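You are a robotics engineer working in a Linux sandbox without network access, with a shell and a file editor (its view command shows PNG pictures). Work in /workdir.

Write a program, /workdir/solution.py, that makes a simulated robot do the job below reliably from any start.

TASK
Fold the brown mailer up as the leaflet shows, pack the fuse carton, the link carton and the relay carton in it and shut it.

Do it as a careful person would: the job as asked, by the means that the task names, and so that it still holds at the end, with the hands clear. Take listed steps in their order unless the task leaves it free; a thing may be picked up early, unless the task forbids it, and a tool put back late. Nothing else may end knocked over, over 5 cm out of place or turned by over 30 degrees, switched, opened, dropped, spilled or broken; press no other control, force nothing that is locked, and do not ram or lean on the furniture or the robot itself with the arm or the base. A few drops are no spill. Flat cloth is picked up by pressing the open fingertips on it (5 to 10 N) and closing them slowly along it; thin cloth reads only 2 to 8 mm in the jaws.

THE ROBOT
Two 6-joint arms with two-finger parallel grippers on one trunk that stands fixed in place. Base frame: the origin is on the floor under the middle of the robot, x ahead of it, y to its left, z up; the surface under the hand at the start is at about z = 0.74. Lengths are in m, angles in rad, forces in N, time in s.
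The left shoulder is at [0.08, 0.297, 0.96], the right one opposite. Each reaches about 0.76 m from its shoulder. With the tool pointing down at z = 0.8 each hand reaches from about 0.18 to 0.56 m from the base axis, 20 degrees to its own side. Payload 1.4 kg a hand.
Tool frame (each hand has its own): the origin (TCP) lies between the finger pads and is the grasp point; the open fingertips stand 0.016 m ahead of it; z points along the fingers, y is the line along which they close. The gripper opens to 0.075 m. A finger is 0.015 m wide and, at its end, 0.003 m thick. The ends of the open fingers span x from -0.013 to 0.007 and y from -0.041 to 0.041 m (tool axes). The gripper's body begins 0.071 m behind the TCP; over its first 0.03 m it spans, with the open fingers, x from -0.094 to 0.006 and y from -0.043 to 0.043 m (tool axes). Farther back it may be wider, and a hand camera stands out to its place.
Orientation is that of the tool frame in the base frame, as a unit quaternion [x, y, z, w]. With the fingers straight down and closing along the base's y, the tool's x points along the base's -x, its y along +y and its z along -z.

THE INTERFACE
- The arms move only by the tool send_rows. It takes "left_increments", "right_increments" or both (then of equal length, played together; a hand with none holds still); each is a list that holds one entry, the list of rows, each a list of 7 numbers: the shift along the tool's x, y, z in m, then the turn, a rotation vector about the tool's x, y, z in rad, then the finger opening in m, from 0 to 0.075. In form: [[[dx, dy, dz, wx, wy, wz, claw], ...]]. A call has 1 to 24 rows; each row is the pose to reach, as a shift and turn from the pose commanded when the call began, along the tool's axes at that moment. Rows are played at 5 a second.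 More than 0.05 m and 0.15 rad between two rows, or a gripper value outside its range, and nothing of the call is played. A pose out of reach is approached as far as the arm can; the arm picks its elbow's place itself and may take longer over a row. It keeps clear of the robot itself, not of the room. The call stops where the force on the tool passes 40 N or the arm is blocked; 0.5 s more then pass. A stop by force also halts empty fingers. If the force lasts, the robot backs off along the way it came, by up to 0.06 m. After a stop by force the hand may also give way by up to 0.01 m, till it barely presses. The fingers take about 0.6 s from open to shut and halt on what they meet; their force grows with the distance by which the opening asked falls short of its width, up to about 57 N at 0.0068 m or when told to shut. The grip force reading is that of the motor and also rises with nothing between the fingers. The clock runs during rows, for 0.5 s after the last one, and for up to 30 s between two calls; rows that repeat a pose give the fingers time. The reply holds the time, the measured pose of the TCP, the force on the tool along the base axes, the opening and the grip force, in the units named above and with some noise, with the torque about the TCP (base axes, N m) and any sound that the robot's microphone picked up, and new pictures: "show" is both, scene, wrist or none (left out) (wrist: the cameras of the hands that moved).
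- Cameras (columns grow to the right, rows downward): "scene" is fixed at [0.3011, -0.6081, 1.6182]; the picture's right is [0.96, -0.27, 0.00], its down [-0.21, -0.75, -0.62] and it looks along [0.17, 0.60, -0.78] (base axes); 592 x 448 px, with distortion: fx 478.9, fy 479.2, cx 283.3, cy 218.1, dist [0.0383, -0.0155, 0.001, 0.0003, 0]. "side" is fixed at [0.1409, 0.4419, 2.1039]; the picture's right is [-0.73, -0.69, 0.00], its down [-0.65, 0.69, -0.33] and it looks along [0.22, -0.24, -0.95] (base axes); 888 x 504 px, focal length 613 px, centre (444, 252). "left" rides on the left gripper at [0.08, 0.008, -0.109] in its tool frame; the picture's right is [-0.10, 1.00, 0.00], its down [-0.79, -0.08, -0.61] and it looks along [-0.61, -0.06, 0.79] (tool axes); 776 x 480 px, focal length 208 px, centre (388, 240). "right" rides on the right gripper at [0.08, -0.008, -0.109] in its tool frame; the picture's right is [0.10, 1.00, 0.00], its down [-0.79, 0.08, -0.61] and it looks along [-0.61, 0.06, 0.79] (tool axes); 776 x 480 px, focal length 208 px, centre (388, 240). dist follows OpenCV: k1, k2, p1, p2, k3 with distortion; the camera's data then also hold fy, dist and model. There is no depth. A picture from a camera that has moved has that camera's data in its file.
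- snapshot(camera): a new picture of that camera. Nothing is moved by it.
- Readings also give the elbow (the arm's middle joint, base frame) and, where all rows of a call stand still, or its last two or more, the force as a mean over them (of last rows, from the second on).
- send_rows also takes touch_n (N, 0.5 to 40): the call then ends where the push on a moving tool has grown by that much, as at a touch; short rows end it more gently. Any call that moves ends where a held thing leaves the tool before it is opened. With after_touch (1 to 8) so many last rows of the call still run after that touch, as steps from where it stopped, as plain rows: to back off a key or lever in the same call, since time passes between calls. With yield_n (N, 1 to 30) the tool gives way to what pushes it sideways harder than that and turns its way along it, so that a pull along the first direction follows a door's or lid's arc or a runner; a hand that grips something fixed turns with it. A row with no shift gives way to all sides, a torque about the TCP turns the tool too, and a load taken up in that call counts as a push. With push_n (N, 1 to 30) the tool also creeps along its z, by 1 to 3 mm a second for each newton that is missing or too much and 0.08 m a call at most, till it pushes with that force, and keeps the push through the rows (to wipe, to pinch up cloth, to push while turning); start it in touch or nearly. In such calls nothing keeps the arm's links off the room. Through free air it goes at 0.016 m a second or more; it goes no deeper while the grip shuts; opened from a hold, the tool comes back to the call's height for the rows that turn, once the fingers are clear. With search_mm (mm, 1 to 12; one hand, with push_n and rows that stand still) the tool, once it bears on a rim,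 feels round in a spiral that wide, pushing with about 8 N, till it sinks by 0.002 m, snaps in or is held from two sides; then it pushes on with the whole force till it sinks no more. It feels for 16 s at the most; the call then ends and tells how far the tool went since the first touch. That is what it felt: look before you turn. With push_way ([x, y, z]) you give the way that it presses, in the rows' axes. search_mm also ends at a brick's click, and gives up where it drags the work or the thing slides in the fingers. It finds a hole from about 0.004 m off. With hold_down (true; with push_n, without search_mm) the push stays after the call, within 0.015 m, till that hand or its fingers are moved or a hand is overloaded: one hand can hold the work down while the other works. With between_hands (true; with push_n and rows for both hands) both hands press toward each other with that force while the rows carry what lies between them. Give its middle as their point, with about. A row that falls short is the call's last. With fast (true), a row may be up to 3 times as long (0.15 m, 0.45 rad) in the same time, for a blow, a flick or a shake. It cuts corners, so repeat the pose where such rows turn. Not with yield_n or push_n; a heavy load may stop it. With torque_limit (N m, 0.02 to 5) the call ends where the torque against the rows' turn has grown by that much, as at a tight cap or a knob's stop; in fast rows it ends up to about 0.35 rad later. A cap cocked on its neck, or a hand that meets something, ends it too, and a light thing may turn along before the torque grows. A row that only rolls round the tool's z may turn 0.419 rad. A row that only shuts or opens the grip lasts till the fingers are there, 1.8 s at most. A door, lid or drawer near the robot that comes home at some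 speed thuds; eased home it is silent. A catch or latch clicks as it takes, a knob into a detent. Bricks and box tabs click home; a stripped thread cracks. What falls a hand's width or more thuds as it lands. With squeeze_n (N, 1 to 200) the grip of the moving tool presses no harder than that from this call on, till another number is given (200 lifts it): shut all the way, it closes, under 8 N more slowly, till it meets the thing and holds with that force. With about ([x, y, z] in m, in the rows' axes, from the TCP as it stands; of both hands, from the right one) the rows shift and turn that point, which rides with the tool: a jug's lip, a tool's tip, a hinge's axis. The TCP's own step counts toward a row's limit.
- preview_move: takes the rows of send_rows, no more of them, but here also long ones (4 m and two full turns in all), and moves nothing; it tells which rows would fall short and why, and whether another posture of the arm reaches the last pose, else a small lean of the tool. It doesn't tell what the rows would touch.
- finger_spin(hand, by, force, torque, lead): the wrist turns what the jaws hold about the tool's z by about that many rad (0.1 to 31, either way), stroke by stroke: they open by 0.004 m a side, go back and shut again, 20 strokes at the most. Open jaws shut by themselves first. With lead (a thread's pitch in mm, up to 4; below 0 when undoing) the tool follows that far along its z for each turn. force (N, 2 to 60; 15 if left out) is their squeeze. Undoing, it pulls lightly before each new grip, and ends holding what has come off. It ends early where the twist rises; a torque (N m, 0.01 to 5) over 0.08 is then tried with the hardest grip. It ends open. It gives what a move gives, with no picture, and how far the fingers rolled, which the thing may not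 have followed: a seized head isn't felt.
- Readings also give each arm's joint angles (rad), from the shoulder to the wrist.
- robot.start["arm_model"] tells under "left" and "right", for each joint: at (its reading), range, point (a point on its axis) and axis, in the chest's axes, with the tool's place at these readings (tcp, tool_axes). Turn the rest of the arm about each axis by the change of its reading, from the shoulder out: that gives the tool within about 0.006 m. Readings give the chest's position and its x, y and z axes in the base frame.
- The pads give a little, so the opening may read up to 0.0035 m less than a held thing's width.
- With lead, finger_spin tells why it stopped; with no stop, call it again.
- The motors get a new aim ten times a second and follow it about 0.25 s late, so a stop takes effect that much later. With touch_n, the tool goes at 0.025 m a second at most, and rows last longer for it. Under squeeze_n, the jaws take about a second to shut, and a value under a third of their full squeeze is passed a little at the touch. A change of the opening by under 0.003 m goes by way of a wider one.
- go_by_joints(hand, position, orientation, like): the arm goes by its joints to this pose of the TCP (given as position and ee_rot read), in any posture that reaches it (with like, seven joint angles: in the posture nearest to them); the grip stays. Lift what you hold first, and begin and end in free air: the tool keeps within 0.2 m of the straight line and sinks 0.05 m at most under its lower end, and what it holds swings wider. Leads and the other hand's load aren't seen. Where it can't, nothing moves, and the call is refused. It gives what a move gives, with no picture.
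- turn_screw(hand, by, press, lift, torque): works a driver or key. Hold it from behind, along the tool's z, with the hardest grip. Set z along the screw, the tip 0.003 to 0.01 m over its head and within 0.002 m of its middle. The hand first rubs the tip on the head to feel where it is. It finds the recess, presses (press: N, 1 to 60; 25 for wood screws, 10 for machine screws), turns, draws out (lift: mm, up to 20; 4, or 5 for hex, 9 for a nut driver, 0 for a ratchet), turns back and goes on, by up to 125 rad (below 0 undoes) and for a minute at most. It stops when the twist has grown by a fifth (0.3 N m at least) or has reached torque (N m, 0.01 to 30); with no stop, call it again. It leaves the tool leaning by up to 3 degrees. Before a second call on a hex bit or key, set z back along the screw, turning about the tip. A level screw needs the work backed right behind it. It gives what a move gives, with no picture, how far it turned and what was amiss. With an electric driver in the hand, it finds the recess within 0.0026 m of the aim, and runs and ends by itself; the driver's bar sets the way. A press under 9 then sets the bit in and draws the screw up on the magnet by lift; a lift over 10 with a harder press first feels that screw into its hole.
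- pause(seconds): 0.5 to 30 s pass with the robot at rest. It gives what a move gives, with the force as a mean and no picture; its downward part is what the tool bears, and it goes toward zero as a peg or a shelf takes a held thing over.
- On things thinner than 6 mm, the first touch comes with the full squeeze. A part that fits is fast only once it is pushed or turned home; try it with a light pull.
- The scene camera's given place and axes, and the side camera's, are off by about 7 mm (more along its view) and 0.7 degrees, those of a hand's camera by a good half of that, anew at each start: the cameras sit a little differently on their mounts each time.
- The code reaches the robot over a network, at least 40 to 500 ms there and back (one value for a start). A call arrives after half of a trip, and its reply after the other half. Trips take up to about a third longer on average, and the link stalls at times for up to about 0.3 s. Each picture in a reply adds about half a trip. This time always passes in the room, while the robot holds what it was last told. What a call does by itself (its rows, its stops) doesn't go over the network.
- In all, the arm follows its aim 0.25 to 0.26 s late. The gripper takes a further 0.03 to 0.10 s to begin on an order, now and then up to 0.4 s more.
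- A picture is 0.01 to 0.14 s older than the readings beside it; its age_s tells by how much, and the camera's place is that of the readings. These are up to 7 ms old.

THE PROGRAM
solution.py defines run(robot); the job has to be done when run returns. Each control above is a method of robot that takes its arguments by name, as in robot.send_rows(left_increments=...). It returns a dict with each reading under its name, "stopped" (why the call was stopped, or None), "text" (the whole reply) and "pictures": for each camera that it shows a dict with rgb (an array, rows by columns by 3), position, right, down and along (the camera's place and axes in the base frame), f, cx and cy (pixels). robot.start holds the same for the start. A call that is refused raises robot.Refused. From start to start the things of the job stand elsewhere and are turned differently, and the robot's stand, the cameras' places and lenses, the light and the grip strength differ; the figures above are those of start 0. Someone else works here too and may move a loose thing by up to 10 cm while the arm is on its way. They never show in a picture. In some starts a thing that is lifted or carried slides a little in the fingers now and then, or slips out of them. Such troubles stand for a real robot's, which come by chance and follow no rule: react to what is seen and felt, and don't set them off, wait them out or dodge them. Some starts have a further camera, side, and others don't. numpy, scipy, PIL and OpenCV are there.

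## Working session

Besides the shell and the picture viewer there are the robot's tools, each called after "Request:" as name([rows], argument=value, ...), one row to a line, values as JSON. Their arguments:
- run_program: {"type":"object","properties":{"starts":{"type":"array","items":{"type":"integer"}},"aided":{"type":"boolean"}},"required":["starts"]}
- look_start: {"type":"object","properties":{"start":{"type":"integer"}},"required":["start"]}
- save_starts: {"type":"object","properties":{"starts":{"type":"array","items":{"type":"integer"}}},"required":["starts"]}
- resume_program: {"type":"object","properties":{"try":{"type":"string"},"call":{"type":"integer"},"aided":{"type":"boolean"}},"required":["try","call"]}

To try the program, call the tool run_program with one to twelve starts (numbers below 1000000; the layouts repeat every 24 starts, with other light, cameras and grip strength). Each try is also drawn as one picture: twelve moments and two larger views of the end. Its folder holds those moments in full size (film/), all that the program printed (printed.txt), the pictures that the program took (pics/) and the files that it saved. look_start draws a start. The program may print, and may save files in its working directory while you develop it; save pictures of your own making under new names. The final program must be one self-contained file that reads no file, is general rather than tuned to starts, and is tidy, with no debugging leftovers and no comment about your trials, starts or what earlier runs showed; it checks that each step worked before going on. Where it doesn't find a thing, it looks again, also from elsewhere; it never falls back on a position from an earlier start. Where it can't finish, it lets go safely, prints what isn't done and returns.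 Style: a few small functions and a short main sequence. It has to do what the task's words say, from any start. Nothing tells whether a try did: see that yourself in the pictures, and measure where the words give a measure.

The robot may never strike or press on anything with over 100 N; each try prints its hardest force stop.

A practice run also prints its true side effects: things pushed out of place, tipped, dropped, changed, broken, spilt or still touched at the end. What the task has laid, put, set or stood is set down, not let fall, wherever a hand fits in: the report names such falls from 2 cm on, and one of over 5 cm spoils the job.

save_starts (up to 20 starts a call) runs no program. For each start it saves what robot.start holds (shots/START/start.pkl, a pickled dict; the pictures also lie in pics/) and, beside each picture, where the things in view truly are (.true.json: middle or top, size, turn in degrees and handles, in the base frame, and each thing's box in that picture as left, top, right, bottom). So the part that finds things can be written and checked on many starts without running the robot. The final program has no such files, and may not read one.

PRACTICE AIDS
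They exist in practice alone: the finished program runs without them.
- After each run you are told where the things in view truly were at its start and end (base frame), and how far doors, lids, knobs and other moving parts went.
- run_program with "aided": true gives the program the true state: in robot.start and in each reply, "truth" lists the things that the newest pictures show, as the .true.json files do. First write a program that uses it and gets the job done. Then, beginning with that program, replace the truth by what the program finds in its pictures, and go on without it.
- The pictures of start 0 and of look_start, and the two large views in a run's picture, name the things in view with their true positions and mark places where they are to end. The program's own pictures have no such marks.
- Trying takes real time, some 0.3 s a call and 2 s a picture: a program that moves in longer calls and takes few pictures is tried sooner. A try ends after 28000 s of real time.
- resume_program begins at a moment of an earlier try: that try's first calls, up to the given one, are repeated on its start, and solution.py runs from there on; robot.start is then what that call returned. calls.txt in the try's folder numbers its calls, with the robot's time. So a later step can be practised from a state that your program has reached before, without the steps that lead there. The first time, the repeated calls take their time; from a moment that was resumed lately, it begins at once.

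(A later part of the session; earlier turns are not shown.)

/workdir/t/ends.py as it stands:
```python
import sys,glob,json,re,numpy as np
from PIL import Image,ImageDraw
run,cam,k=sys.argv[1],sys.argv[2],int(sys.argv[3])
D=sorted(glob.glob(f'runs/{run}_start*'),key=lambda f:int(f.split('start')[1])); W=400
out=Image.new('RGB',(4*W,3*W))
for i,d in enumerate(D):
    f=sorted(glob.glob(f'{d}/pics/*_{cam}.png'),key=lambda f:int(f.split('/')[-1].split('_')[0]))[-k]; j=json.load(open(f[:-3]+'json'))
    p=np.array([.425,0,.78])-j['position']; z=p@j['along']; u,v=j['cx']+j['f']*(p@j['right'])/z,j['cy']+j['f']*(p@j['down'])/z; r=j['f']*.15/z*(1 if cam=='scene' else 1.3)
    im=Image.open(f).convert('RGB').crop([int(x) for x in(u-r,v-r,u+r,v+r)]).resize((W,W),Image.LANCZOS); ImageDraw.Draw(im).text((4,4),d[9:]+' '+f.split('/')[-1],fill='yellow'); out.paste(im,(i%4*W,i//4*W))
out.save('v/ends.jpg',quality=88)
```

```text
truly, parts that move: brown mailer right inner wall turns from 90 (shut) to 0 (open) degrees: 0 at the start, 0 to 110.7 on the way, 86.7 at the end; brown mailer right wall top turns from 90 (shut) to 0 (open) degrees: -0 at the start, -0.1 to 94 on the way, 92.6 at the end; brown mailer right outer wall turns from 90 (shut) to 0 (open) degrees: -0 at the start, -2.2 to 90.5 on the way, 89.6 at the end; brown mailer right front ear turns from 90 (shut) to 0 (open) degrees: -0 at the start, -6.9 to 156.1 on the way, 89.8 at the end; brown mailer right back ear turns from 90 (shut) to 0 (open) degrees: 0 at the start, -3.1 to 145.9 on the way, 89.5 at the end; brown mailer front wall turns from 90 (shut) to 0 (open) degrees: 0 at the start, 0 to 139.6 on the way, 89.7 at the end; brown mailer left front ear turns from 90 (shut) to 0 (open) degrees: -0 at the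 start, -6.9 to 153.4 on the way, 89.5 at the end; brown mailer right lid wing turns from 90 (shut) to 0 (open) degrees: 0 at the start, -0.1 to 168.8 on the way, 99.6 at the end
park: the relay carton is not in the fingers
The mailer is folded, packed and shut.

start 87: the program ran to its end; ended at 1274 s after 560 calls; force stops 0; side effects: none; picture: runs/076_start87/film.png
truly, at the start (base frame, m): brown mailer middle [0.423, 0.019, 0.741], turned -111.0 degrees; fuse carton middle [0.5, 0.366, 0.754], turned -9.0 degrees; brown mailer inside top [0.426, 0.018, 0.743], turned -111.0 degrees; link carton middle [0.555, -0.35, 0.752], turned -63.0 degrees; relay carton middle [0.373, 0.314, 0.755], turned 166.0 degrees; brown mailer left front ear middle [0.386, 0.169, 0.741], turned to -0.0 degrees (shut 90.0, open 0.0); brown mailer right wall top middle [0.361, -0.139, 0.741], turned to 0.0 degrees (shut 90.0, open 0.0); brown mailer right inner wall middle [0.348, -0.171, 0.741], turned to 0.0 degrees (shut 90.0, open 0.0); brown mailer right outer wall middle [0.373, -0.106, 0.741], turned to -0.0 degrees (shut 90.0, open 0.0); brown mailer right front ear middle [0.294, -0.066, 0.741], turned to -0.0 degrees (shut 90.0, open 0.0); brown mailer left outer wall middle [0.472, 0.145, 0.741], turned to -0.0 degrees (shut 90.0, open 0.0); brown mailer front wall middle [0.339, 0.052, 0.741], turned to 0.0 degrees (shut 90.0, open 0.0); brown mailer left wall top middle [0.485, 0.178, 0.741], turned to 0.0 degrees (shut 90.0, open 0.0); brown mailer right back ear middle [0.46, -0.131, 0.741], turned to 0.0 degrees (shut 90.0, open 0.0); brown mailer left inner wall middle [0.497, 0.21, 0.741], turned to 0.0 degrees (shut 90.0, open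 0.0); brown mailer left back ear middle [0.552, 0.104, 0.741], turned to 0.0 degrees (shut 90.0, open 0.0)
truly, at the end (base frame, m): brown mailer middle [0.431, 0.015, 0.741], turned -88.0 degrees; fuse carton middle [0.432, 0.067, 0.757], turned 0.0 degrees; brown mailer inside top [0.435, 0.015, 0.743], turned -88.0 degrees; link carton middle [0.433, -0.031, 0.755], turned 2.0 degrees; brown mailer left wall top middle [0.428, 0.115, 0.805], turned to 82.1 degrees (shut 90.0, open 0.0); brown mailer left front ear middle [0.394, 0.114, 0.772], turned to 89.5 degrees (shut 90.0, open 0.0); brown mailer left outer wall middle [0.427, 0.118, 0.773], turned to 89.6 degrees (shut 90.0, open 0.0); brown mailer right wall top middle [0.435, -0.085, 0.805], turned to 83.1 degrees (shut 90.0, open 0.0); brown mailer left inner wall middle [0.428, 0.111, 0.774], turned to 97.1 degrees (shut 90.0, open 0.0); brown mailer left lid wing middle [0.429, 0.104, 0.779], turned to 98.1 degrees (shut 90.0, open 0.0); brown mailer right front ear middle [0.401, -0.086, 0.772], turned to 89.7 degrees (shut 90.0, open 0.0); brown mailer left back ear middle [0.46, 0.116, 0.771], turned to 89.5 degrees (shut 90.0, open 0.0); brown mailer right outer wall middle [0.435, -0.089, 0.773], turned to 89.6 degrees (shut 90.0, open 0.0); brown mailer right inner wall middle [0.434, -0.081, 0.774], turned to 96.2 degrees (shut 90.0, open 0.0); brown mailer right lid wing middle [0.435, -0.074, 0.779], turned to 97.8 degrees (shut 90.0, open 0.0); brown mailer right back ear middle [0.467, -0.084, 0.771], turned to 89.5 degrees (shut 90.0, open 0.0)
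truly, parts that move: brown mailer left front ear turns from 90 (shut) to 0 (open) degrees: -0 at the start, -6.2 to 153.5 on the way, 89.5 at the end; brown mailer right wall top turns from 90 (shut) to 0 (open) degrees: 0 at the start, -0.1 to 91.4 on the way, 83.1 at the end; brown mailer right inner wall turns from 90 (shut) to 0 (open) degrees: 0 at the start, -0.1 to 110.4 on the way, 96.2 at the end; brown mailer right outer wall turns from 90 (shut) to 0 (open) degrees: -0 at the start, -0.2 to 90.5 on the way, 89.6 at the end; brown mailer right front ear turns from 90 (shut) to 0 (open) degrees: -0 at the start, -6.2 to 155.9 on the way, 89.7 at the end; brown mailer left outer wall turns from 90 (shut) to 0 (open) degrees: -0 at the start, -0 to 90.4 on the way, 89.6 at the end; brown mailer front wall turns from 90 (shut) to 0 (open) degrees: 0 at the start, 0 to 138.9 on the way, 89.3 at the end; brown mailer left wall top turns from 90 (shut) to 0 (open) degrees: 0 at the start, 0 to 99 on the way, 82.1 at the end
The mailer is folded, packed and shut.

start 88: the program ran to its end; ended at 1350 s after 576 calls; force stops 0; side effects: none; picture: runs/076_start88/film.png
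truly, at the start (base frame, m): brown mailer middle [0.498, 0.042, 0.741], turned -170.0 degrees; fuse carton middle [0.388, 0.233, 0.754], turned 81.0 degrees; brown mailer inside top [0.498, 0.038, 0.743], turned -170.0 degrees; link carton middle [0.457, -0.372, 0.752], turned 45.0 degrees; relay carton middle [0.432, 0.413, 0.755], turned -38.0 degrees; brown mailer right inner wall middle [0.296, 0.008, 0.741], turned to 0.0 degrees (shut 90.0, open 0.0); brown mailer right wall top middle [0.33, 0.014, 0.741], turned to -0.0 degrees (shut 90.0, open 0.0); brown mailer right outer wall middle [0.365, 0.02, 0.741], turned to -0.0 degrees (shut 90.0, open 0.0); brown mailer right back ear middle [0.388, -0.067, 0.741], turned to 0.0 degrees (shut 90.0, open 0.0); brown mailer right lid wing middle [0.414, -0.155, 0.741], turned to 0.0 degrees (shut 90.0, open 0.0); brown mailer right front ear middle [0.358, 0.109, 0.741], turned to -0.0 degrees (shut 90.0, open 0.0); brown mailer front wall middle [0.483, 0.131, 0.741], turned to 0.0 degrees (shut 90.0, open 0.0); brown mailer back wall middle [0.513, -0.047, 0.741], turned to -0.0 degrees (shut 90.0, open 0.0); brown mailer lid middle [0.527, -0.135, 0.741], turned to -0.0 degrees (shut 90.0, open 0.0); brown mailer tuck flap middle [0.542, -0.219, 0.741], turned to -0.0 degrees (shut 90.0, open 0.0); brown mailer left front ear middle [0.607, 0.151, 0.741], turned to -0.0 degrees (shut 90.0, open 0.0)
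truly, at the end (base frame, m): brown mailer middle [0.413, 0.005, 0.741], turned -85.0 degrees; fuse carton middle [0.41, 0.053, 0.757], turned 6.0 degrees; brown mailer inside top [0.417, 0.005, 0.743], turned -85.0 degrees; link carton middle [0.421, -0.042, 0.755], turned 5.0 degrees; relay carton middle [0.417, 0.005, 0.758], turned 5.0 degrees; brown mailer left wall top middle [0.404, 0.104, 0.805], turned to 87.9 degrees (shut 90.0, open 0.0); brown mailer left front ear middle [0.371, 0.101, 0.772], turned to 89.5 degrees (shut 90.0, open 0.0); brown mailer left outer wall middle [0.403, 0.108, 0.773], turned to 89.6 degrees (shut 90.0, open 0.0); brown mailer left inner wall middle [0.404, 0.101, 0.774], turned to 91.5 degrees (shut 90.0, open 0.0); brown mailer right wall top middle [0.422, -0.095, 0.804], turned to 90.9 degrees (shut 90.0, open 0.0); brown mailer left lid wing middle [0.405, 0.093, 0.779], turned to 99.0 degrees (shut 90.0, open 0.0); brown mailer right front ear middle [0.389, -0.098, 0.772], turned to 89.8 degrees (shut 90.0, open 0.0); brown mailer left back ear middle [0.436, 0.107, 0.771], turned to 89.5 degrees (shut 90.0, open 0.0); brown mailer right outer wall middle [0.422, -0.098, 0.773], turned to 89.6 degrees (shut 90.0, open 0.0); brown mailer right inner wall middle [0.422, -0.091, 0.773], turned to 88.5 degrees (shut 90.0, open 0.0); brown mailer right lid wing middle [0.421, -0.084, 0.779], turned to 98.0 degrees (shut 90.0, open 0.0)
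truly, parts that move: brown mailer right inner wall turns from 90 (shut) to 0 (open) degrees: 0 at the start, 0 to 109.7 on the way, 88.5 at the end; brown mailer right wall top turns from 90 (shut) to 0 (open) degrees: -0 at the start, -0.1 to 91.6 on the way, 90.9 at the end; brown mailer right outer wall turns from 90 (shut) to 0 (open) degrees: -0 at the start, -0.1 to 90.5 on the way, 89.6 at the end; brown mailer right back ear turns from 90 (shut) to 0 (open) degrees: 0 at the start, -3 to 145.9 on the way, 90 at the end; brown mailer right lid wing turns from 90 (shut) to 0 (open) degrees: 0 at the start, 0 to 164.9 on the way, 98 at the end; brown mailer right front ear turns from 90 (shut) to 0 (open) degrees: -0 at the start, -6.4 to 155.9 on the way, 89.8 at the end; brown mailer front wall turns from 90 (shut) to 0 (open) degrees: 0 at the start, 0 to 139 on the way, 89.1 at the end; brown mailer back wall turns from 90 (shut) to 0 (open) degrees: -0 at the start, -0.1 to 136.5 on the way, 91.2 at the end
The mailer is folded, packed and shut.

start 89: the program ran to its end; ended at 1176 s after 584 calls; force stops 0; side effects: none; picture: runs/076_start89/film.png
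truly, at the start (base frame, m): brown mailer middle [0.487, -0.147, 0.741], turned 5.0 degrees; fuse carton middle [0.501, 0.359, 0.754], turned 173.0 degrees; brown mailer inside top [0.486, -0.143, 0.743], turned 5.0 degrees; link carton middle [0.475, -0.357, 0.752], turned -128.0 degrees; relay carton middle [0.356, 0.346, 0.755], turned -126.0 degrees; brown mailer left wall top middle [0.317, -0.163, 0.741], turned to -0.0 degrees (shut 90.0, open 0.0); brown mailer left inner wall middle [0.283, -0.166, 0.741], turned to -0.0 degrees (shut 90.0, open 0.0); brown mailer left outer wall middle [0.352, -0.159, 0.741], turned to -0.0 degrees (shut 90.0, open 0.0); brown mailer left back ear middle [0.353, -0.07, 0.741], turned to 0.0 degrees (shut 90.0, open 0.0); brown mailer left front ear middle [0.369, -0.247, 0.741], turned to -0.0 degrees (shut 90.0, open 0.0); brown mailer left lid wing middle [0.355, 0.022, 0.741], turned to 0.0 degrees (shut 90.0, open 0.0); brown mailer back wall middle [0.478, -0.057, 0.741], turned to -0.0 degrees (shut 90.0, open 0.0); brown mailer front wall middle [0.495, -0.237, 0.741], turned to 0.0 degrees (shut 90.0, open 0.0); brown mailer lid middle [0.47, 0.031, 0.741], turned to -0.0 degrees (shut 90.0, open 0.0); brown mailer tuck flap middle [0.463, 0.116, 0.741], turned to -0.0 degrees (shut 90.0, open 0.0); brown mailer right back ear middle [0.604, -0.047, 0.741], turned to 0.0 degrees (shut 90.0, open 0.0)
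truly, at the end (base frame, m): brown mailer middle [0.42, 0.009, 0.741], turned -87.0 degrees; fuse carton middle [0.42, 0.06, 0.757], turned -177.0 degrees; brown mailer inside top [0.424, 0.009, 0.743], turned -87.0 degrees; link carton middle [0.424, -0.039, 0.755], turned -176.0 degrees; relay carton middle [0.421, 0.012, 0.758], turned -176.0 degrees; brown mailer left wall top middle [0.414, 0.109, 0.805], turned to 89.6 degrees (shut 90.0, open 0.0); brown mailer left front ear middle [0.381, 0.107, 0.772], turned to 89.5 degrees (shut 90.0, open 0.0); brown mailer left outer wall middle [0.414, 0.112, 0.773], turned to 89.6 degrees (shut 90.0, open 0.0); brown mailer right wall top middle [0.425, -0.091, 0.805], turned to 88.5 degrees (shut 90.0, open 0.0); brown mailer left inner wall middle [0.415, 0.105, 0.774], turned to 89.7 degrees (shut 90.0, open 0.0); brown mailer right front ear middle [0.392, -0.093, 0.772], turned to 89.7 degrees (shut 90.0, open 0.0); brown mailer left lid wing middle [0.416, 0.097, 0.779], turned to 99.2 degrees (shut 90.0, open 0.0); brown mailer left back ear middle [0.446, 0.111, 0.771], turned to 89.5 degrees (shut 90.0, open 0.0); brown mailer right outer wall middle [0.425, -0.094, 0.773], turned to 89.6 degrees (shut 90.0, open 0.0); brown mailer right inner wall middle [0.425, -0.087, 0.774], turned to 90.9 degrees (shut 90.0, open 0.0); brown mailer right lid wing middle [0.425, -0.08, 0.779], turned to 96.5 degrees (shut 90.0, open 0.0)
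truly, parts that move: brown mailer left wall top turns from 90 (shut) to 0 (open) degrees: -0 at the start, -0.1 to 91.5 on the way, 89.6 at the end; brown mailer left inner wall turns from 90 (shut) to 0 (open) degrees: -0 at the start, -0.1 to 110.5 on the way, 89.7 at the end; brown mailer left outer wall turns from 90 (shut) to 0 (open) degrees: -0 at the start, -0 to 90.4 on the way, 89.6 at the end; brown mailer left back ear turns from 90 (shut) to 0 (open) degrees: 0 at the start, -3 to 143.5 on the way, 89.5 at the end; brown mailer left front ear turns from 90 (shut) to 0 (open) degrees: -0 at the start, -4.5 to 153.4 on the way, 89.5 at the end; brown mailer left lid wing turns from 90 (shut) to 0 (open) degrees: 0 at the start, 0 to 166.7 on the way, 99.2 at the end; brown mailer back wall turns from 90 (shut) to 0 (open) degrees: -0 at the start, -0 to 136.5 on the way, 91.2 at the end; brown mailer front wall turns from 90 (shut) to 0 (open) degrees: 0 at the start, 0 to 137.8 on the way, 89.3 at the end
pack: the fuse carton is not in the fingers
The mailer is folded, packed and shut.

start 90: the program ran to its end; ended at 1239 s after 561 calls; force stops 0; side effects: none; picture: runs/076_start90/film.png
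truly, at the start (base frame, m): brown mailer middle [0.409, -0.043, 0.741], turned -93.0 degrees; fuse carton middle [0.433, 0.261, 0.754], turned -68.0 degrees; brown mailer inside top [0.413, -0.043, 0.743], turned -93.0 degrees; link carton middle [0.328, -0.363, 0.752], turned -79.0 degrees; relay carton middle [0.325, 0.262, 0.755], turned -172.0 degrees; brown mailer left front ear middle [0.326, 0.087, 0.741], turned to -0.0 degrees (shut 90.0, open 0.0); brown mailer left wall top middle [0.418, 0.126, 0.741], turned to 0.0 degrees (shut 90.0, open 0.0); brown mailer left outer wall middle [0.416, 0.092, 0.741], turned to -0.0 degrees (shut 90.0, open 0.0); brown mailer left inner wall middle [0.419, 0.161, 0.741], turned to 0.0 degrees (shut 90.0, open 0.0); brown mailer right front ear middle [0.313, -0.165, 0.741], turned to -0.0 degrees (shut 90.0, open 0.0); brown mailer front wall middle [0.319, -0.038, 0.741], turned to 0.0 degrees (shut 90.0, open 0.0); brown mailer right outer wall middle [0.402, -0.178, 0.741], turned to -0.0 degrees (shut 90.0, open 0.0); brown mailer right wall top middle [0.4, -0.213, 0.741], turned to 0.0 degrees (shut 90.0, open 0.0); brown mailer left back ear middle [0.504, 0.078, 0.741], turned to 0.0 degrees (shut 90.0, open 0.0); brown mailer right inner wall middle [0.398, -0.247, 0.741], turned to 0.0 degrees (shut 90.0, open 0.0); brown mailer right back ear middle [0.491, -0.174, 0.741], turned to 0.0 degrees (shut 90.0, open 0.0)
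truly, at the end (base frame, m): brown mailer middle [0.425, 0.003, 0.741], turned -92.0 degrees; fuse carton middle [0.429, 0.056, 0.757], turned -3.0 degrees; brown mailer inside top [0.429, 0.003, 0.743], turned -92.0 degrees; link carton middle [0.425, -0.044, 0.755], turned -2.0 degrees; relay carton middle [0.426, 0.008, 0.758], turned 178.0 degrees; brown mailer left wall top middle [0.429, 0.103, 0.804], turned to 94.0 degrees (shut 90.0, open 0.0); brown mailer left front ear middle [0.396, 0.104, 0.772], turned to 89.5 degrees (shut 90.0, open 0.0); brown mailer right wall top middle [0.421, -0.097, 0.804], turned to 92.7 degrees (shut 90.0, open 0.0); brown mailer right front ear middle [0.388, -0.096, 0.772], turned to 89.5 degrees (shut 90.0, open 0.0); brown mailer left outer wall middle [0.429, 0.106, 0.773], turned to 89.6 degrees (shut 90.0, open 0.0); brown mailer right outer wall middle [0.421, -0.101, 0.773], turned to 89.6 degrees (shut 90.0, open 0.0); brown mailer left inner wall middle [0.429, 0.099, 0.773], turned to 85.4 degrees (shut 90.0, open 0.0); brown mailer left lid wing middle [0.429, 0.092, 0.779], turned to 95.9 degrees (shut 90.0, open 0.0); brown mailer right inner wall middle [0.421, -0.093, 0.773], turned to 86.6 degrees (shut 90.0, open 0.0); brown mailer right lid wing middle [0.422, -0.086, 0.779], turned to 97.5 degrees (shut 90.0, open 0.0); brown mailer left back ear middle [0.461, 0.102, 0.771], turned to 89.5 degrees (shut 90.0, open 0.0)
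truly, parts that move: brown mailer left front ear turns from 90 (shut) to 0 (open) degrees: -0 at the start, -6.7 to 151.9 on the way, 89.5 at the end; brown mailer left wall top turns from 90 (shut) to 0 (open) degrees: 0 at the start, -0.2 to 98.9 on the way, 94 at the end; brown mailer left outer wall turns from 90 (shut) to 0 (open) degrees: -0 at the start, -0 to 90.4 on the way, 89.6 at the end; brown mailer left inner wall turns from 90 (shut) to 0 (open) degrees: 0 at the start, -0.1 to 99.2 on the way, 85.4 at the end; brown mailer right front ear turns from 90 (shut) to 0 (open) degrees: -0 at the start, -6.7 to 153.8 on the way, 89.5 at the end; brown mailer front wall turns from 90 (shut) to 0 (open) degrees: 0 at the start, 0 to 139.3 on the way, 89.8 at the end; brown mailer right outer wall turns from 90 (shut) to 0 (open) degrees: -0 at the start, -0 to 90.5 on the way, 89.6 at the end; brown mailer right wall top turns from 90 (shut) to 0 (open) degrees: 0 at the start, -0.1 to 93.4 on the way, 92.7 at the end
The mailer is folded, packed and shut.

start 91: the program ran to its end; ended at 1342 s after 593 calls; force stops 0; side effects: none; picture: runs/076_start91/film.png
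truly, at the start (base frame, m): brown mailer middle [0.429, 0.076, 0.741], turned -76.0 degrees; fuse carton middle [0.302, 0.408, 0.754], turned -177.0 degrees; brown mailer inside top [0.433, 0.076, 0.743], turned -76.0 degrees; link carton middle [0.359, -0.314, 0.752], turned -162.0 degrees; relay carton middle [0.505, 0.317, 0.755], turned 155.0 degrees; brown mailer left inner wall middle [0.38, 0.274, 0.741], turned to 0.0 degrees (shut 90.0, open 0.0); brown mailer left wall top middle [0.388, 0.24, 0.741], turned to 0.0 degrees (shut 90.0, open 0.0); brown mailer left outer wall middle [0.397, 0.207, 0.741], turned to -0.0 degrees (shut 90.0, open 0.0); brown mailer left front ear middle [0.312, 0.177, 0.741], turned to -0.0 degrees (shut 90.0, open 0.0); brown mailer front wall middle [0.341, 0.054, 0.741], turned to 0.0 degrees (shut 90.0, open 0.0); brown mailer right front ear middle [0.372, -0.068, 0.741], turned to -0.0 degrees (shut 90.0, open 0.0); brown mailer left back ear middle [0.485, 0.219, 0.741], turned to 0.0 degrees (shut 90.0, open 0.0); brown mailer right outer wall middle [0.461, -0.056, 0.741], turned to -0.0 degrees (shut 90.0, open 0.0); brown mailer right wall top middle [0.469, -0.089, 0.741], turned to 0.0 degrees (shut 90.0, open 0.0); brown mailer left lid wing middle [0.576, 0.231, 0.741], turned to 0.0 degrees (shut 90.0, open 0.0); brown mailer back wall middle [0.517, 0.097, 0.741], turned to -0.0 degrees (shut 90.0, open 0.0)
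truly, at the end (base frame, m): brown mailer middle [0.421, -0.005, 0.741], turned -87.0 degrees; fuse carton middle [0.42, 0.047, 0.757], turned -178.0 degrees; brown mailer inside top [0.425, -0.004, 0.743], turned -87.0 degrees; link carton middle [0.426, -0.053, 0.755], turned -176.0 degrees; relay carton middle [0.425, -0.001, 0.758], turned -177.0 degrees; brown mailer left wall top middle [0.416, 0.096, 0.805], turned to 84.8 degrees (shut 90.0, open 0.0); brown mailer right wall top middle [0.425, -0.105, 0.804], turned to 92.3 degrees (shut 90.0, open 0.0); brown mailer left front ear middle [0.383, 0.094, 0.772], turned to 89.5 degrees (shut 90.0, open 0.0); brown mailer right front ear middle [0.392, -0.106, 0.772], turned to 89.7 degrees (shut 90.0, open 0.0); brown mailer left outer wall middle [0.416, 0.099, 0.773], turned to 89.6 degrees (shut 90.0, open 0.0); brown mailer left inner wall middle [0.417, 0.092, 0.774], turned to 94.5 degrees (shut 90.0, open 0.0); brown mailer right outer wall middle [0.425, -0.108, 0.773], turned to 89.6 degrees (shut 90.0, open 0.0); brown mailer left lid wing middle [0.417, 0.084, 0.779], turned to 99.1 degrees (shut 90.0, open 0.0); brown mailer right inner wall middle [0.425, -0.101, 0.773], turned to 87.0 degrees (shut 90.0, open 0.0); brown mailer left back ear middle [0.449, 0.097, 0.771], turned to 89.5 degrees (shut 90.0, open 0.0); brown mailer right lid wing middle [0.425, -0.093, 0.779], turned to 97.8 degrees (shut 90.0, open 0.0)
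truly, parts that move: brown mailer left inner wall turns from 90 (shut) to 0 (open) degrees: 0 at the start, 0 to 110.4 on the way, 94.5 at the end; brown mailer left wall top turns from 90 (shut) to 0 (open) degrees: 0 at the start, -0.1 to 90.8 on the way, 84.8 at the end; brown mailer left outer wall turns from 90 (shut) to 0 (open) degrees: -0 at the start, -0.2 to 90.5 on the way, 89.6 at the end; brown mailer left front ear turns from 90 (shut) to 0 (open) degrees: -0 at the start, -4.4 to 154.3 on the way, 89.5 at the end; brown mailer front wall turns from 90 (shut) to 0 (open) degrees: 0 at the start, 0 to 137.8 on the way, 89.1 at the end; brown mailer right front ear turns from 90 (shut) to 0 (open) degrees: -0 at the start, -4.4 to 153.3 on the way, 89.7 at the end; brown mailer left back ear turns from 90 (shut) to 0 (open) degrees: 0 at the start, -2.7 to 146.1 on the way, 89.5 at the end; brown mailer right outer wall turns from 90 (shut) to 0 (open) degrees: -0 at the start, -0 to 90.5 on the way, 89.6 at the end
The mailer is folded, packed and shut.

start 92: the program ran to its end; ended at 1256 s after 607 calls; force stops 0; side effects: none; picture: runs/076_start92/film.png
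truly, at the start (base frame, m): brown mailer middle [0.455, -0.161, 0.741], turned -51.0 degrees; fuse carton middle [0.423, 0.071, 0.754], turned -82.0 degrees; brown mailer inside top [0.458, -0.158, 0.743], turned -51.0 degrees; link carton middle [0.355, -0.493, 0.752], turned 85.0 degrees; relay carton middle [0.409, 0.203, 0.755], turned -111.0 degrees; brown mailer left inner wall middle [0.328, -0.001, 0.741], turned to 0.0 degrees (shut 90.0, open 0.0); brown mailer left wall top middle [0.349, -0.028, 0.741], turned to 0.0 degrees (shut 90.0, open 0.0); brown mailer left outer wall middle [0.371, -0.055, 0.741], turned to -0.0 degrees (shut 90.0, open 0.0); brown mailer left front ear middle [0.306, -0.118, 0.741], turned to -0.0 degrees (shut 90.0, open 0.0); brown mailer left back ear middle [0.446, -0.007, 0.741], turned to 0.0 degrees (shut 90.0, open 0.0); brown mailer front wall middle [0.384, -0.217, 0.741], turned to 0.0 degrees (shut 90.0, open 0.0); brown mailer right front ear middle [0.464, -0.315, 0.741], turned to -0.0 degrees (shut 90.0, open 0.0); brown mailer left lid wing middle [0.524, 0.042, 0.741], turned to 0.0 degrees (shut 90.0, open 0.0); brown mailer right outer wall middle [0.539, -0.267, 0.741], turned to -0.0 degrees (shut 90.0, open 0.0); brown mailer back wall middle [0.526, -0.104, 0.741], turned to -0.0 degrees (shut 90.0, open 0.0); brown mailer right wall top middle [0.561, -0.294, 0.741], turned to 0.0 degrees (shut 90.0, open 0.0)
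truly, at the end (base frame, m): brown mailer middle [0.427, 0.001, 0.741], turned -90.0 degrees; link carton middle [0.431, -0.046, 0.755], turned 0.0 degrees; relay carton middle [0.428, 0.005, 0.758], turned 180.0 degrees; brown mailer left wall top middle [0.426, 0.101, 0.805], turned to 89.7 degrees (shut 90.0, open 0.0); brown mailer right wall top middle [0.427, -0.099, 0.804], turned to 94.0 degrees (shut 90.0, open 0.0); brown mailer left front ear middle [0.393, 0.101, 0.772], turned to 89.5 degrees (shut 90.0, open 0.0); brown mailer left outer wall middle [0.426, 0.105, 0.773], turned to 89.6 degrees (shut 90.0, open 0.0); brown mailer right outer wall middle [0.427, -0.102, 0.773], turned to 89.6 degrees (shut 90.0, open 0.0); brown mailer left inner wall middle [0.426, 0.097, 0.774], turned to 89.7 degrees (shut 90.0, open 0.0); brown mailer left lid wing middle [0.427, 0.093, 0.779], turned to 91.3 degrees (shut 90.0, open 0.0); brown mailer right inner wall middle [0.427, -0.095, 0.773], turned to 85.3 degrees (shut 90.0, open 0.0); brown mailer right lid wing middle [0.428, -0.091, 0.779], turned to 90.7 degrees (shut 90.0, open 0.0); brown mailer left back ear middle [0.458, 0.101, 0.771], turned to 89.5 degrees (shut 90.0, open 0.0); brown mailer right back ear middle [0.459, -0.099, 0.771], turned to 89.5 degrees (shut 90.0, open 0.0); brown mailer front wall middle [0.367, 0.001, 0.773], turned to 89.1 degrees (shut 90.0, open 0.0); brown mailer tuck flap middle [0.37, 0.001, 0.772], turned to 88.6 degrees (shut 90.0, open 0.0)
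truly, parts that move: brown mailer left inner wall turns from 90 (shut) to 0 (open) degrees: 0 at the start, -0.1 to 110.9 on the way, 89.7 at the end; brown mailer left wall top turns from 90 (shut) to 0 (open) degrees: 0 at the start, -0.1 to 90.4 on the way, 89.7 at the end; brown mailer left outer wall turns from 90 (shut) to 0 (open) degrees: -0 at the start, -0 to 90.5 on the way, 89.6 at the end; brown mailer left front ear turns from 90 (shut) to 0 (open) degrees: -0 at the start, -4.7 to 154.9 on the way, 89.5 at the end; brown mailer left back ear turns from 90 (shut) to 0 (open) degrees: 0 at the start, -3.2 to 145.5 on the way, 89.5 at the end; brown mailer front wall turns from 90 (shut) to 0 (open) degrees: 0 at the start, 0 to 138 on the way, 89.1 at the end; brown mailer right front ear turns from 90 (shut) to 0 (open) degrees: -0 at the start, -4.7 to 153.3 on the way, 89.5 at the end; brown mailer left lid wing turns from 90 (shut) to 0 (open) degrees: 0 at the start, -0.1 to 165.1 on the way, 91.3 at the end
The mailer is folded, packed and shut.

start 93: the program ran to its end; ended at 1173 s after 579 calls; force stops 0; side effects: none; picture: runs/076_start93/film.png
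truly, at the start (base frame, m): brown mailer middle [0.485, -0.091, 0.741], turned -122.0 degrees; fuse carton middle [0.35, 0.235, 0.754], turned -156.0 degrees; brown mailer inside top [0.489, -0.093, 0.743], turned -122.0 degrees; link carton middle [0.509, -0.382, 0.752], turned 3.0 degrees; relay carton middle [0.456, 0.3, 0.755], turned -86.0 degrees; brown mailer right front ear middle [0.343, -0.151, 0.741], turned to -0.0 degrees (shut 90.0, open 0.0); brown mailer right wall top middle [0.396, -0.235, 0.741], turned to 0.0 degrees (shut 90.0, open 0.0); brown mailer right outer wall middle [0.415, -0.206, 0.741], turned to -0.0 degrees (shut 90.0, open 0.0); brown mailer right inner wall middle [0.378, -0.264, 0.741], turned to 0.0 degrees (shut 90.0, open 0.0); brown mailer front wall middle [0.409, -0.043, 0.741], turned to 0.0 degrees (shut 90.0, open 0.0); brown mailer left front ear middle [0.476, 0.064, 0.741], turned to -0.0 degrees (shut 90.0, open 0.0); brown mailer right back ear middle [0.495, -0.245, 0.741], turned to 0.0 degrees (shut 90.0, open 0.0); brown mailer left outer wall middle [0.556, 0.024, 0.741], turned to -0.0 degrees (shut 90.0, open 0.0); brown mailer left wall top middle [0.575, 0.054, 0.741], turned to 0.0 degrees (shut 90.0, open 0.0); brown mailer back wall middle [0.563, -0.138, 0.741], turned to -0.0 degrees (shut 90.0, open 0.0); brown mailer left inner wall middle [0.593, 0.083, 0.741], turned to 0.0 degrees (shut 90.0, open 0.0)
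truly, at the end (base frame, m): brown mailer middle [0.438, -0.004, 0.741], turned -91.0 degrees; brown mailer inside top [0.442, -0.004, 0.743], turned -91.0 degrees; link carton middle [0.437, -0.05, 0.755], turned -1.0 degrees; relay carton middle [0.441, 0.001, 0.758], turned -2.0 degrees; brown mailer left wall top middle [0.44, 0.096, 0.805], turned to 89.5 degrees (shut 90.0, open 0.0); brown mailer right wall top middle [0.436, -0.104, 0.804], turned to 92.3 degrees (shut 90.0, open 0.0); brown mailer left front ear middle [0.407, 0.097, 0.772], turned to 89.5 degrees (shut 90.0, open 0.0); brown mailer left outer wall middle [0.44, 0.1, 0.773], turned to 89.6 degrees (shut 90.0, open 0.0); brown mailer right outer wall middle [0.436, -0.107, 0.773], turned to 89.6 degrees (shut 90.0, open 0.0); brown mailer left inner wall middle [0.44, 0.093, 0.774], turned to 89.8 degrees (shut 90.0, open 0.0); brown mailer right inner wall middle [0.436, -0.1, 0.773], turned to 87.0 degrees (shut 90.0, open 0.0); brown mailer left lid wing middle [0.44, 0.086, 0.779], turned to 96.3 degrees (shut 90.0, open 0.0); brown mailer right lid wing middle [0.436, -0.093, 0.779], turned to 96.3 degrees (shut 90.0, open 0.0); brown mailer right back ear middle [0.468, -0.104, 0.771], turned to 89.5 degrees (shut 90.0, open 0.0); brown mailer left back ear middle [0.472, 0.096, 0.771], turned to 89.5 degrees (shut 90.0, open 0.0); brown mailer front wall middle [0.378, -0.002, 0.773], turned to 89.1 degrees (shut 90.0, open 0.0)
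truly, parts that move: brown mailer right front ear turns from 90 (shut) to 0 (open) degrees: -0 at the start, -4.5 to 153.3 on the way, 89.5 at the end; brown mailer right wall top turns from 90 (shut) to 0 (open) degrees: 0 at the start, -0.1 to 93.3 on the way, 92.3 at the end; brown mailer right outer wall turns from 90 (shut) to 0 (open) degrees: -0 at the start, -0.1 to 90.5 on the way, 89.6 at the end; brown mailer right inner wall turns from 90 (shut) to 0 (open) degrees: 0 at the start, -0.1 to 111.3 on the way, 87 at the end; brown mailer front wall turns from 90 (shut) to 0 (open) degrees: 0 at the start, 0 to 137.8 on the way, 89.1 at the end; brown mailer left front ear turns from 90 (shut) to 0 (open) degrees: -0 at the start, -4.5 to 153.9 on the way, 89.5 at the end; brown mailer right back ear turns from 90 (shut) to 0 (open) degrees: 0 at the start, -2.9 to 145.2 on the way, 89.5 at the end; brown mailer left outer wall turns from 90 (shut) to 0 (open) degrees: -0 at the start, -0 to 90.4 on the way, 89.6 at the end
The mailer is folded, packed and shut.

start 94: the program ran to its end; ended at 1404 s after 613 calls; force stops 0; side effects: none; picture: runs/076_start94/film.png
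truly, at the start (base frame, m): brown mailer middle [0.454, 0.046, 0.741], turned -89.0 degrees; fuse carton middle [0.479, 0.416, 0.754], turned -91.0 degrees; brown mailer inside top [0.458, 0.046, 0.743], turned -89.0 degrees; link carton middle [0.613, -0.283, 0.752], turned -21.0 degrees; relay carton middle [0.624, 0.507, 0.755], turned 13.0 degrees; brown mailer front wall middle [0.364, 0.044, 0.741], turned to 0.0 degrees (shut 90.0, open 0.0); brown mailer right front ear middle [0.367, -0.082, 0.741], turned to -0.0 degrees (shut 90.0, open 0.0); brown mailer left front ear middle [0.363, 0.171, 0.741], turned to -0.0 degrees (shut 90.0, open 0.0); brown mailer right outer wall middle [0.456, -0.089, 0.741], turned to -0.0 degrees (shut 90.0, open 0.0); brown mailer right wall top middle [0.456, -0.124, 0.741], turned to 0.0 degrees (shut 90.0, open 0.0); brown mailer right inner wall middle [0.457, -0.158, 0.741], turned to 0.0 degrees (shut 90.0, open 0.0); brown mailer left outer wall middle [0.452, 0.181, 0.741], turned to -0.0 degrees (shut 90.0, open 0.0); brown mailer back wall middle [0.545, 0.047, 0.741], turned to -0.0 degrees (shut 90.0, open 0.0); brown mailer left wall top middle [0.451, 0.216, 0.741], turned to 0.0 degrees (shut 90.0, open 0.0); brown mailer right back ear middle [0.545, -0.079, 0.741], turned to 0.0 degrees (shut 90.0, open 0.0); brown mailer left inner wall middle [0.451, 0.25, 0.741], turned to 0.0 degrees (shut 90.0, open 0.0)
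truly, at the end (base frame, m): brown mailer middle [0.409, 0.002, 0.741], turned -86.0 degrees; fuse carton middle [0.407, 0.053, 0.757], turned -177.0 degrees; brown mailer inside top [0.413, 0.002, 0.743], turned -86.0 degrees; link carton middle [0.414, -0.046, 0.755], turned 4.0 degrees; relay carton middle [0.413, 0.007, 0.758], turned 4.0 degrees; brown mailer left wall top middle [0.402, 0.102, 0.804], turned to 92.6 degrees (shut 90.0, open 0.0); brown mailer right wall top middle [0.415, -0.098, 0.804], turned to 93.8 degrees (shut 90.0, open 0.0); brown mailer left front ear middle [0.368, 0.099, 0.772], turned to 89.5 degrees (shut 90.0, open 0.0); brown mailer right front ear middle [0.382, -0.1, 0.772], turned to 89.5 degrees (shut 90.0, open 0.0); brown mailer left outer wall middle [0.401, 0.105, 0.773], turned to 89.6 degrees (shut 90.0, open 0.0); brown mailer left inner wall middle [0.402, 0.098, 0.773], turned to 86.7 degrees (shut 90.0, open 0.0); brown mailer left lid wing middle [0.403, 0.09, 0.779], turned to 97.6 degrees (shut 90.0, open 0.0); brown mailer right outer wall middle [0.416, -0.102, 0.773], turned to 89.6 degrees (shut 90.0, open 0.0); brown mailer left back ear middle [0.434, 0.104, 0.771], turned to 89.5 degrees (shut 90.0, open 0.0); brown mailer right inner wall middle [0.415, -0.094, 0.773], turned to 85.6 degrees (shut 90.0, open 0.0); brown mailer right lid wing middle [0.415, -0.087, 0.779], turned to 97.2 degrees (shut 90.0, open 0.0)
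truly, parts that move: brown mailer front wall turns from 90 (shut) to 0 (open) degrees: 0 at the start, 0 to 138.2 on the way, 89.1 at the end; brown mailer right front ear turns from 90 (shut) to 0 (open) degrees: -0 at the start, -5.2 to 154.5 on the way, 89.5 at the end; brown mailer left front ear turns from 90 (shut) to 0 (open) degrees: -0 at the start, -5.2 to 153.7 on the way, 89.5 at the end; brown mailer right outer wall turns from 90 (shut) to 0 (open) degrees: -0 at the start, -0.1 to 90.5 on the way, 89.6 at the end; brown mailer right wall top turns from 90 (shut) to 0 (open) degrees: 0 at the start, 0 to 98.8 on the way, 93.8 at the end; brown mailer right inner wall turns from 90 (shut) to 0 (open) degrees: 0 at the start, -0.1 to 99.9 on the way, 85.6 at the end; brown mailer left outer wall turns from 90 (shut) to 0 (open) degrees: -0 at the start, -1.6 to 90.5 on the way, 89.6 at the end; brown mailer back wall turns from 90 (shut) to 0 (open) degrees: -0 at the start, -0.2 to 137.9 on the way, 91.2 at the end
park: the link carton is not in the fingers
The mailer is folded, packed and shut.

start 95: the program ran to its end; ended at 1416 s after 583 calls; force stops 0; side effects: none; picture: runs/076_start95/film.png
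truly, at the start (base frame, m): brown mailer middle [0.429, 0.007, 0.741], turned -96.0 degrees; fuse carton middle [0.483, 0.275, 0.754], turned -171.0 degrees; brown mailer inside top [0.433, 0.007, 0.743], turned -96.0 degrees; link carton middle [0.553, -0.25, 0.752], turned -48.0 degrees; relay carton middle [0.58, 0.295, 0.755], turned 110.0 degrees; brown mailer right front ear middle [0.327, -0.11, 0.741], turned to -0.0 degrees (shut 90.0, open 0.0); brown mailer right outer wall middle [0.415, -0.127, 0.741], turned to -0.0 degrees (shut 90.0, open 0.0); brown mailer right wall top middle [0.412, -0.162, 0.741], turned to 0.0 degrees (shut 90.0, open 0.0); brown mailer right inner wall middle [0.408, -0.196, 0.741], turned to 0.0 degrees (shut 90.0, open 0.0); brown mailer front wall middle [0.339, 0.016, 0.741], turned to 0.0 degrees (shut 90.0, open 0.0); brown mailer right back ear middle [0.505, -0.128, 0.741], turned to 0.0 degrees (shut 90.0, open 0.0); brown mailer back wall middle [0.519, -0.002, 0.741], turned to -0.0 degrees (shut 90.0, open 0.0); brown mailer left front ear middle [0.353, 0.141, 0.741], turned to -0.0 degrees (shut 90.0, open 0.0); brown mailer right lid wing middle [0.597, -0.126, 0.741], turned to 0.0 degrees (shut 90.0, open 0.0); brown mailer left outer wall middle [0.442, 0.141, 0.741], turned to -0.0 degrees (shut 90.0, open 0.0); brown mailer lid middle [0.607, -0.011, 0.741], turned to -0.0 degrees (shut 90.0, open 0.0)
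truly, at the end (base frame, m): brown mailer middle [0.411, 0.005, 0.741], turned -88.0 degrees; fuse carton middle [0.411, 0.058, 0.757], turned 180.0 degrees; brown mailer inside top [0.415, 0.005, 0.743], turned -88.0 degrees; link carton middle [0.416, -0.041, 0.755], turned 2.0 degrees; relay carton middle [0.414, 0.011, 0.758], turned -178.0 degrees; brown mailer left wall top middle [0.408, 0.105, 0.804], turned to 92.1 degrees (shut 90.0, open 0.0); brown mailer right wall top middle [0.414, -0.095, 0.804], turned to 91.1 degrees (shut 90.0, open 0.0); brown mailer left front ear middle [0.375, 0.104, 0.772], turned to 89.5 degrees (shut 90.0, open 0.0); brown mailer right front ear middle [0.381, -0.096, 0.772], turned to 89.5 degrees (shut 90.0, open 0.0); brown mailer left outer wall middle [0.408, 0.109, 0.773], turned to 89.6 degrees (shut 90.0, open 0.0); brown mailer left inner wall middle [0.409, 0.101, 0.773], turned to 87.3 degrees (shut 90.0, open 0.0); brown mailer right outer wall middle [0.414, -0.098, 0.773], turned to 89.6 degrees (shut 90.0, open 0.0); brown mailer left lid wing middle [0.409, 0.094, 0.779], turned to 96.6 degrees (shut 90.0, open 0.0); brown mailer right inner wall middle [0.414, -0.091, 0.773], turned to 88.3 degrees (shut 90.0, open 0.0); brown mailer left back ear middle [0.44, 0.106, 0.771], turned to 89.5 degrees (shut 90.0, open 0.0); brown mailer right lid wing middle [0.414, -0.083, 0.779], turned to 98.6 degrees (shut 90.0, open 0.0)
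truly, parts that move: brown mailer right front ear turns from 90 (shut) to 0 (open) degrees: -0 at the start, -4.9 to 152.6 on the way, 89.5 at the end; brown mailer right outer wall turns from 90 (shut) to 0 (open) degrees: -0 at the start, -0.3 to 90.5 on the way, 89.6 at the end; brown mailer right wall top turns from 90 (shut) to 0 (open) degrees: 0 at the start, -0.1 to 91.8 on the way, 91.1 at the end; brown mailer right inner wall turns from 90 (shut) to 0 (open) degrees: 0 at the start, -0.1 to 110.1 on the way, 88.3 at the end; brown mailer front wall turns from 90 (shut) to 0 (open) degrees: 0 at the start, 0 to 138.1 on the way, 89.1 at the end; brown mailer right back ear turns from 90 (shut) to 0 (open) degrees: 0 at the start, -5.6 to 146.7 on the way, 89.5 at the end; brown mailer back wall turns from 90 (shut) to 0 (open) degrees: -0 at the start, -0.1 to 138.3 on the way, 91.2 at the end; brown mailer left front ear turns from 90 (shut) to 0 (open) degrees: -0 at the start, -4.9 to 155.3 on the way, 89.5 at the end
The mailer is folded, packed and shut.
```

```bash
cd /workdir; python3 t/ends.py 076 right 1; cp v/ends.jpg v/e1.jpg; python3 t/ends.py 076 left 4; python3 - <<'E'
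from PIL import Image
o=Image.new('RGB',(1120,1680))
for i,f in enumerate(['v/e1.jpg','v/ends.jpg']): o.paste(Image.open(f).resize((1120,840),Image.LANCZOS),(0,840*i))
o.save('v/both.jpg',quality=90)
E
for s in 86 94; do ls runs/076_start$s/pics/*.png | xargs -n1 basename | sort -n | sed -n 25,52p | sed 's/.png//' | tr '\n' ' '; echo; done; ls runs/076_start89/pics/*.png | xargs -n1 basename | sort -n | tail -62 | head -24 | sed 's/.png//' | tr '\n' ' '; cmp solution.py runs/076_start95/solution.py && echo same
```

```text
071_scene 072_left 073_right 076_left 077_scene 090_scene 091_left 092_right 095_right 096_scene 108_scene 109_left 110_right 113_left 114_scene 127_scene 128_left 129_right 132_scene 133_left 134_right 137_left 138_scene 148_scene 149_left 150_right 158_scene 159_left 
074_scene 075_left 076_right 080_left 081_scene 094_scene 095_left 096_right 099_right 100_scene 113_scene 114_left 115_right 118_scene 119_left 120_right 123_right 124_scene 136_scene 137_left 138_right 141_left 142_scene 152_scene 153_left 154_right 162_scene 163_left 
396_scene 397_right 404_scene 405_right 411_scene 412_left 420_scene 421_left 422_right 425_left 426_scene 437_scene 438_left 439_right 442_scene 443_left 444_right 447_left 448_scene 455_scene 456_left 462_left 466_scene 467_left same
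```

View /workdir/v/both.jpg

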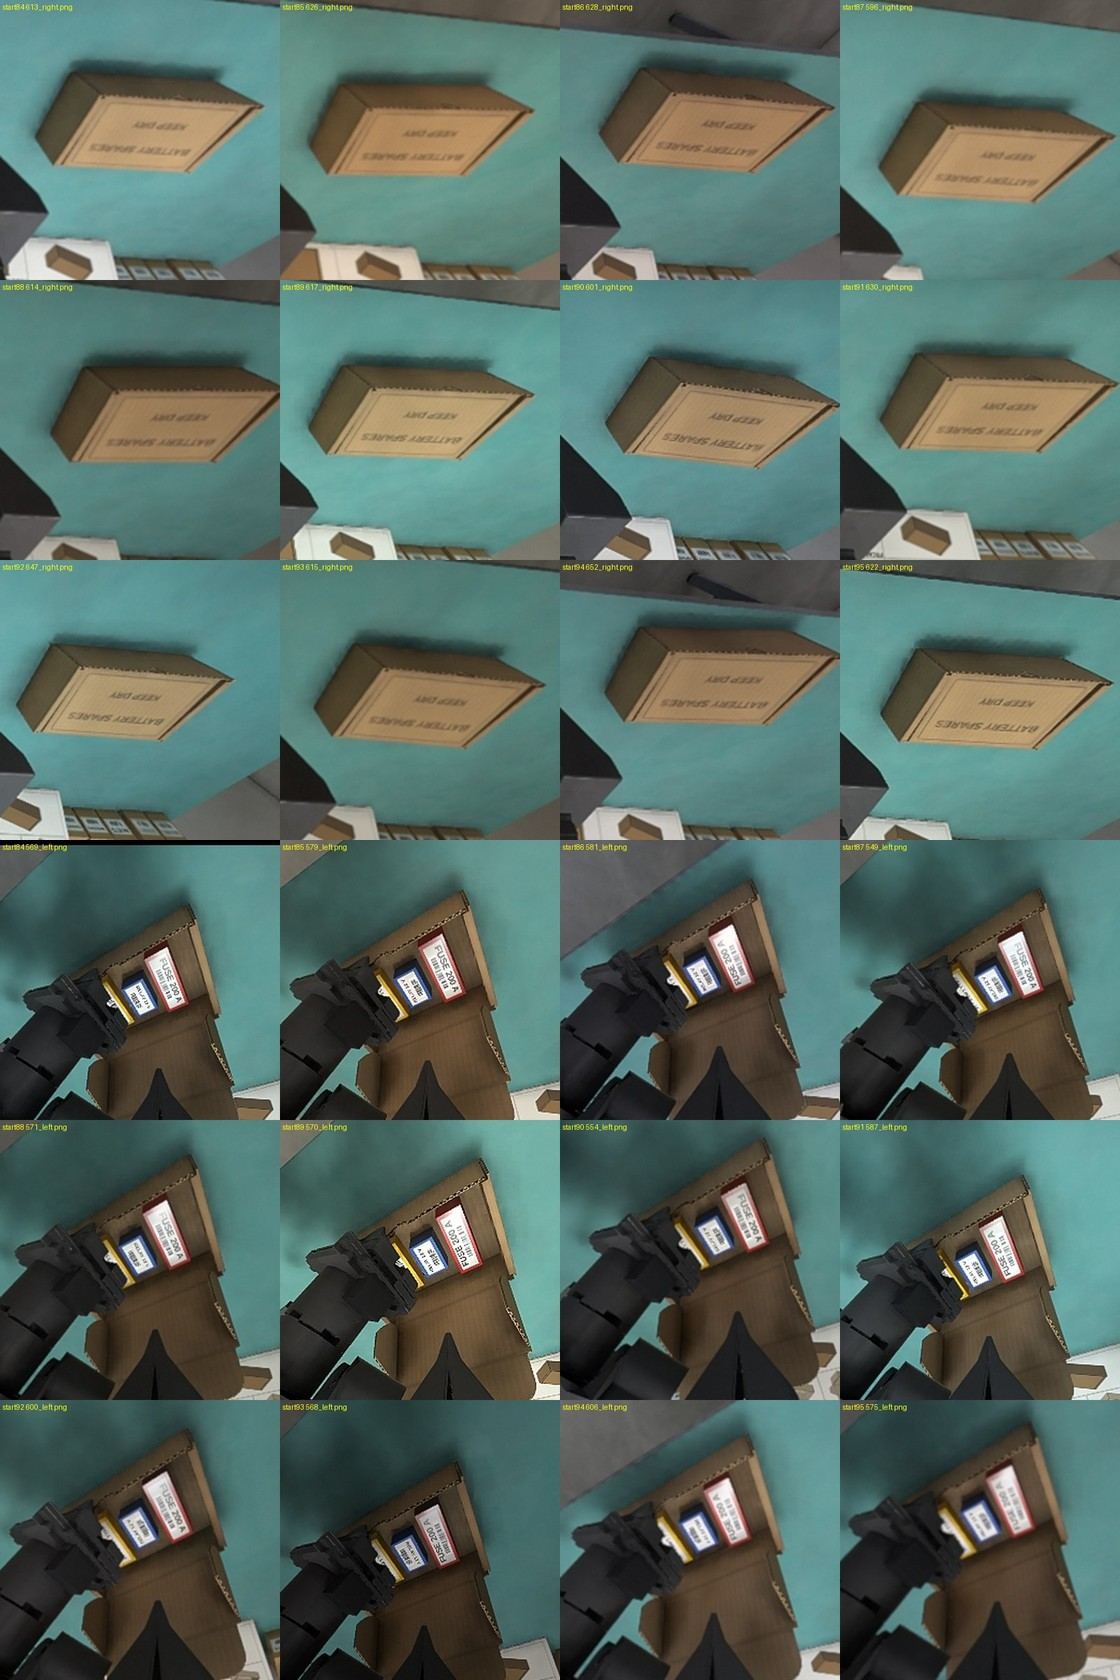

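```bash
cd /workdir && python3 - <<'E'
from PIL import Image,ImageDraw
L=[(86,'109_left'),(89,'421_left'),(94,'096_right'),(86,'128_left'),(89,'438_left'),(94,'115_right')]
S=[(86,'108_scene'),(89,'420_scene'),(94,'094_scene'),(86,'127_scene'),(89,'437_scene'),(94,'113_scene')]
o=Image.new('RGB',(3*420,2*260+2*318))
for i,(s,n) in enumerate(L+S):
    h=260 if i<6 else 318
    im=Image.open(f'runs/076_start{s}/pics/{n}.png').convert('RGB').resize((420,h)); ImageDraw.Draw(im).text((4,4),f'{s} {n}',fill='yellow'); o.paste(im,(i%3*420,i//3*260 if i<6 else 520+(i-6)//3*318))
o.save('v/miss.jpg',quality=88)
E
```

```text
(no output)
```

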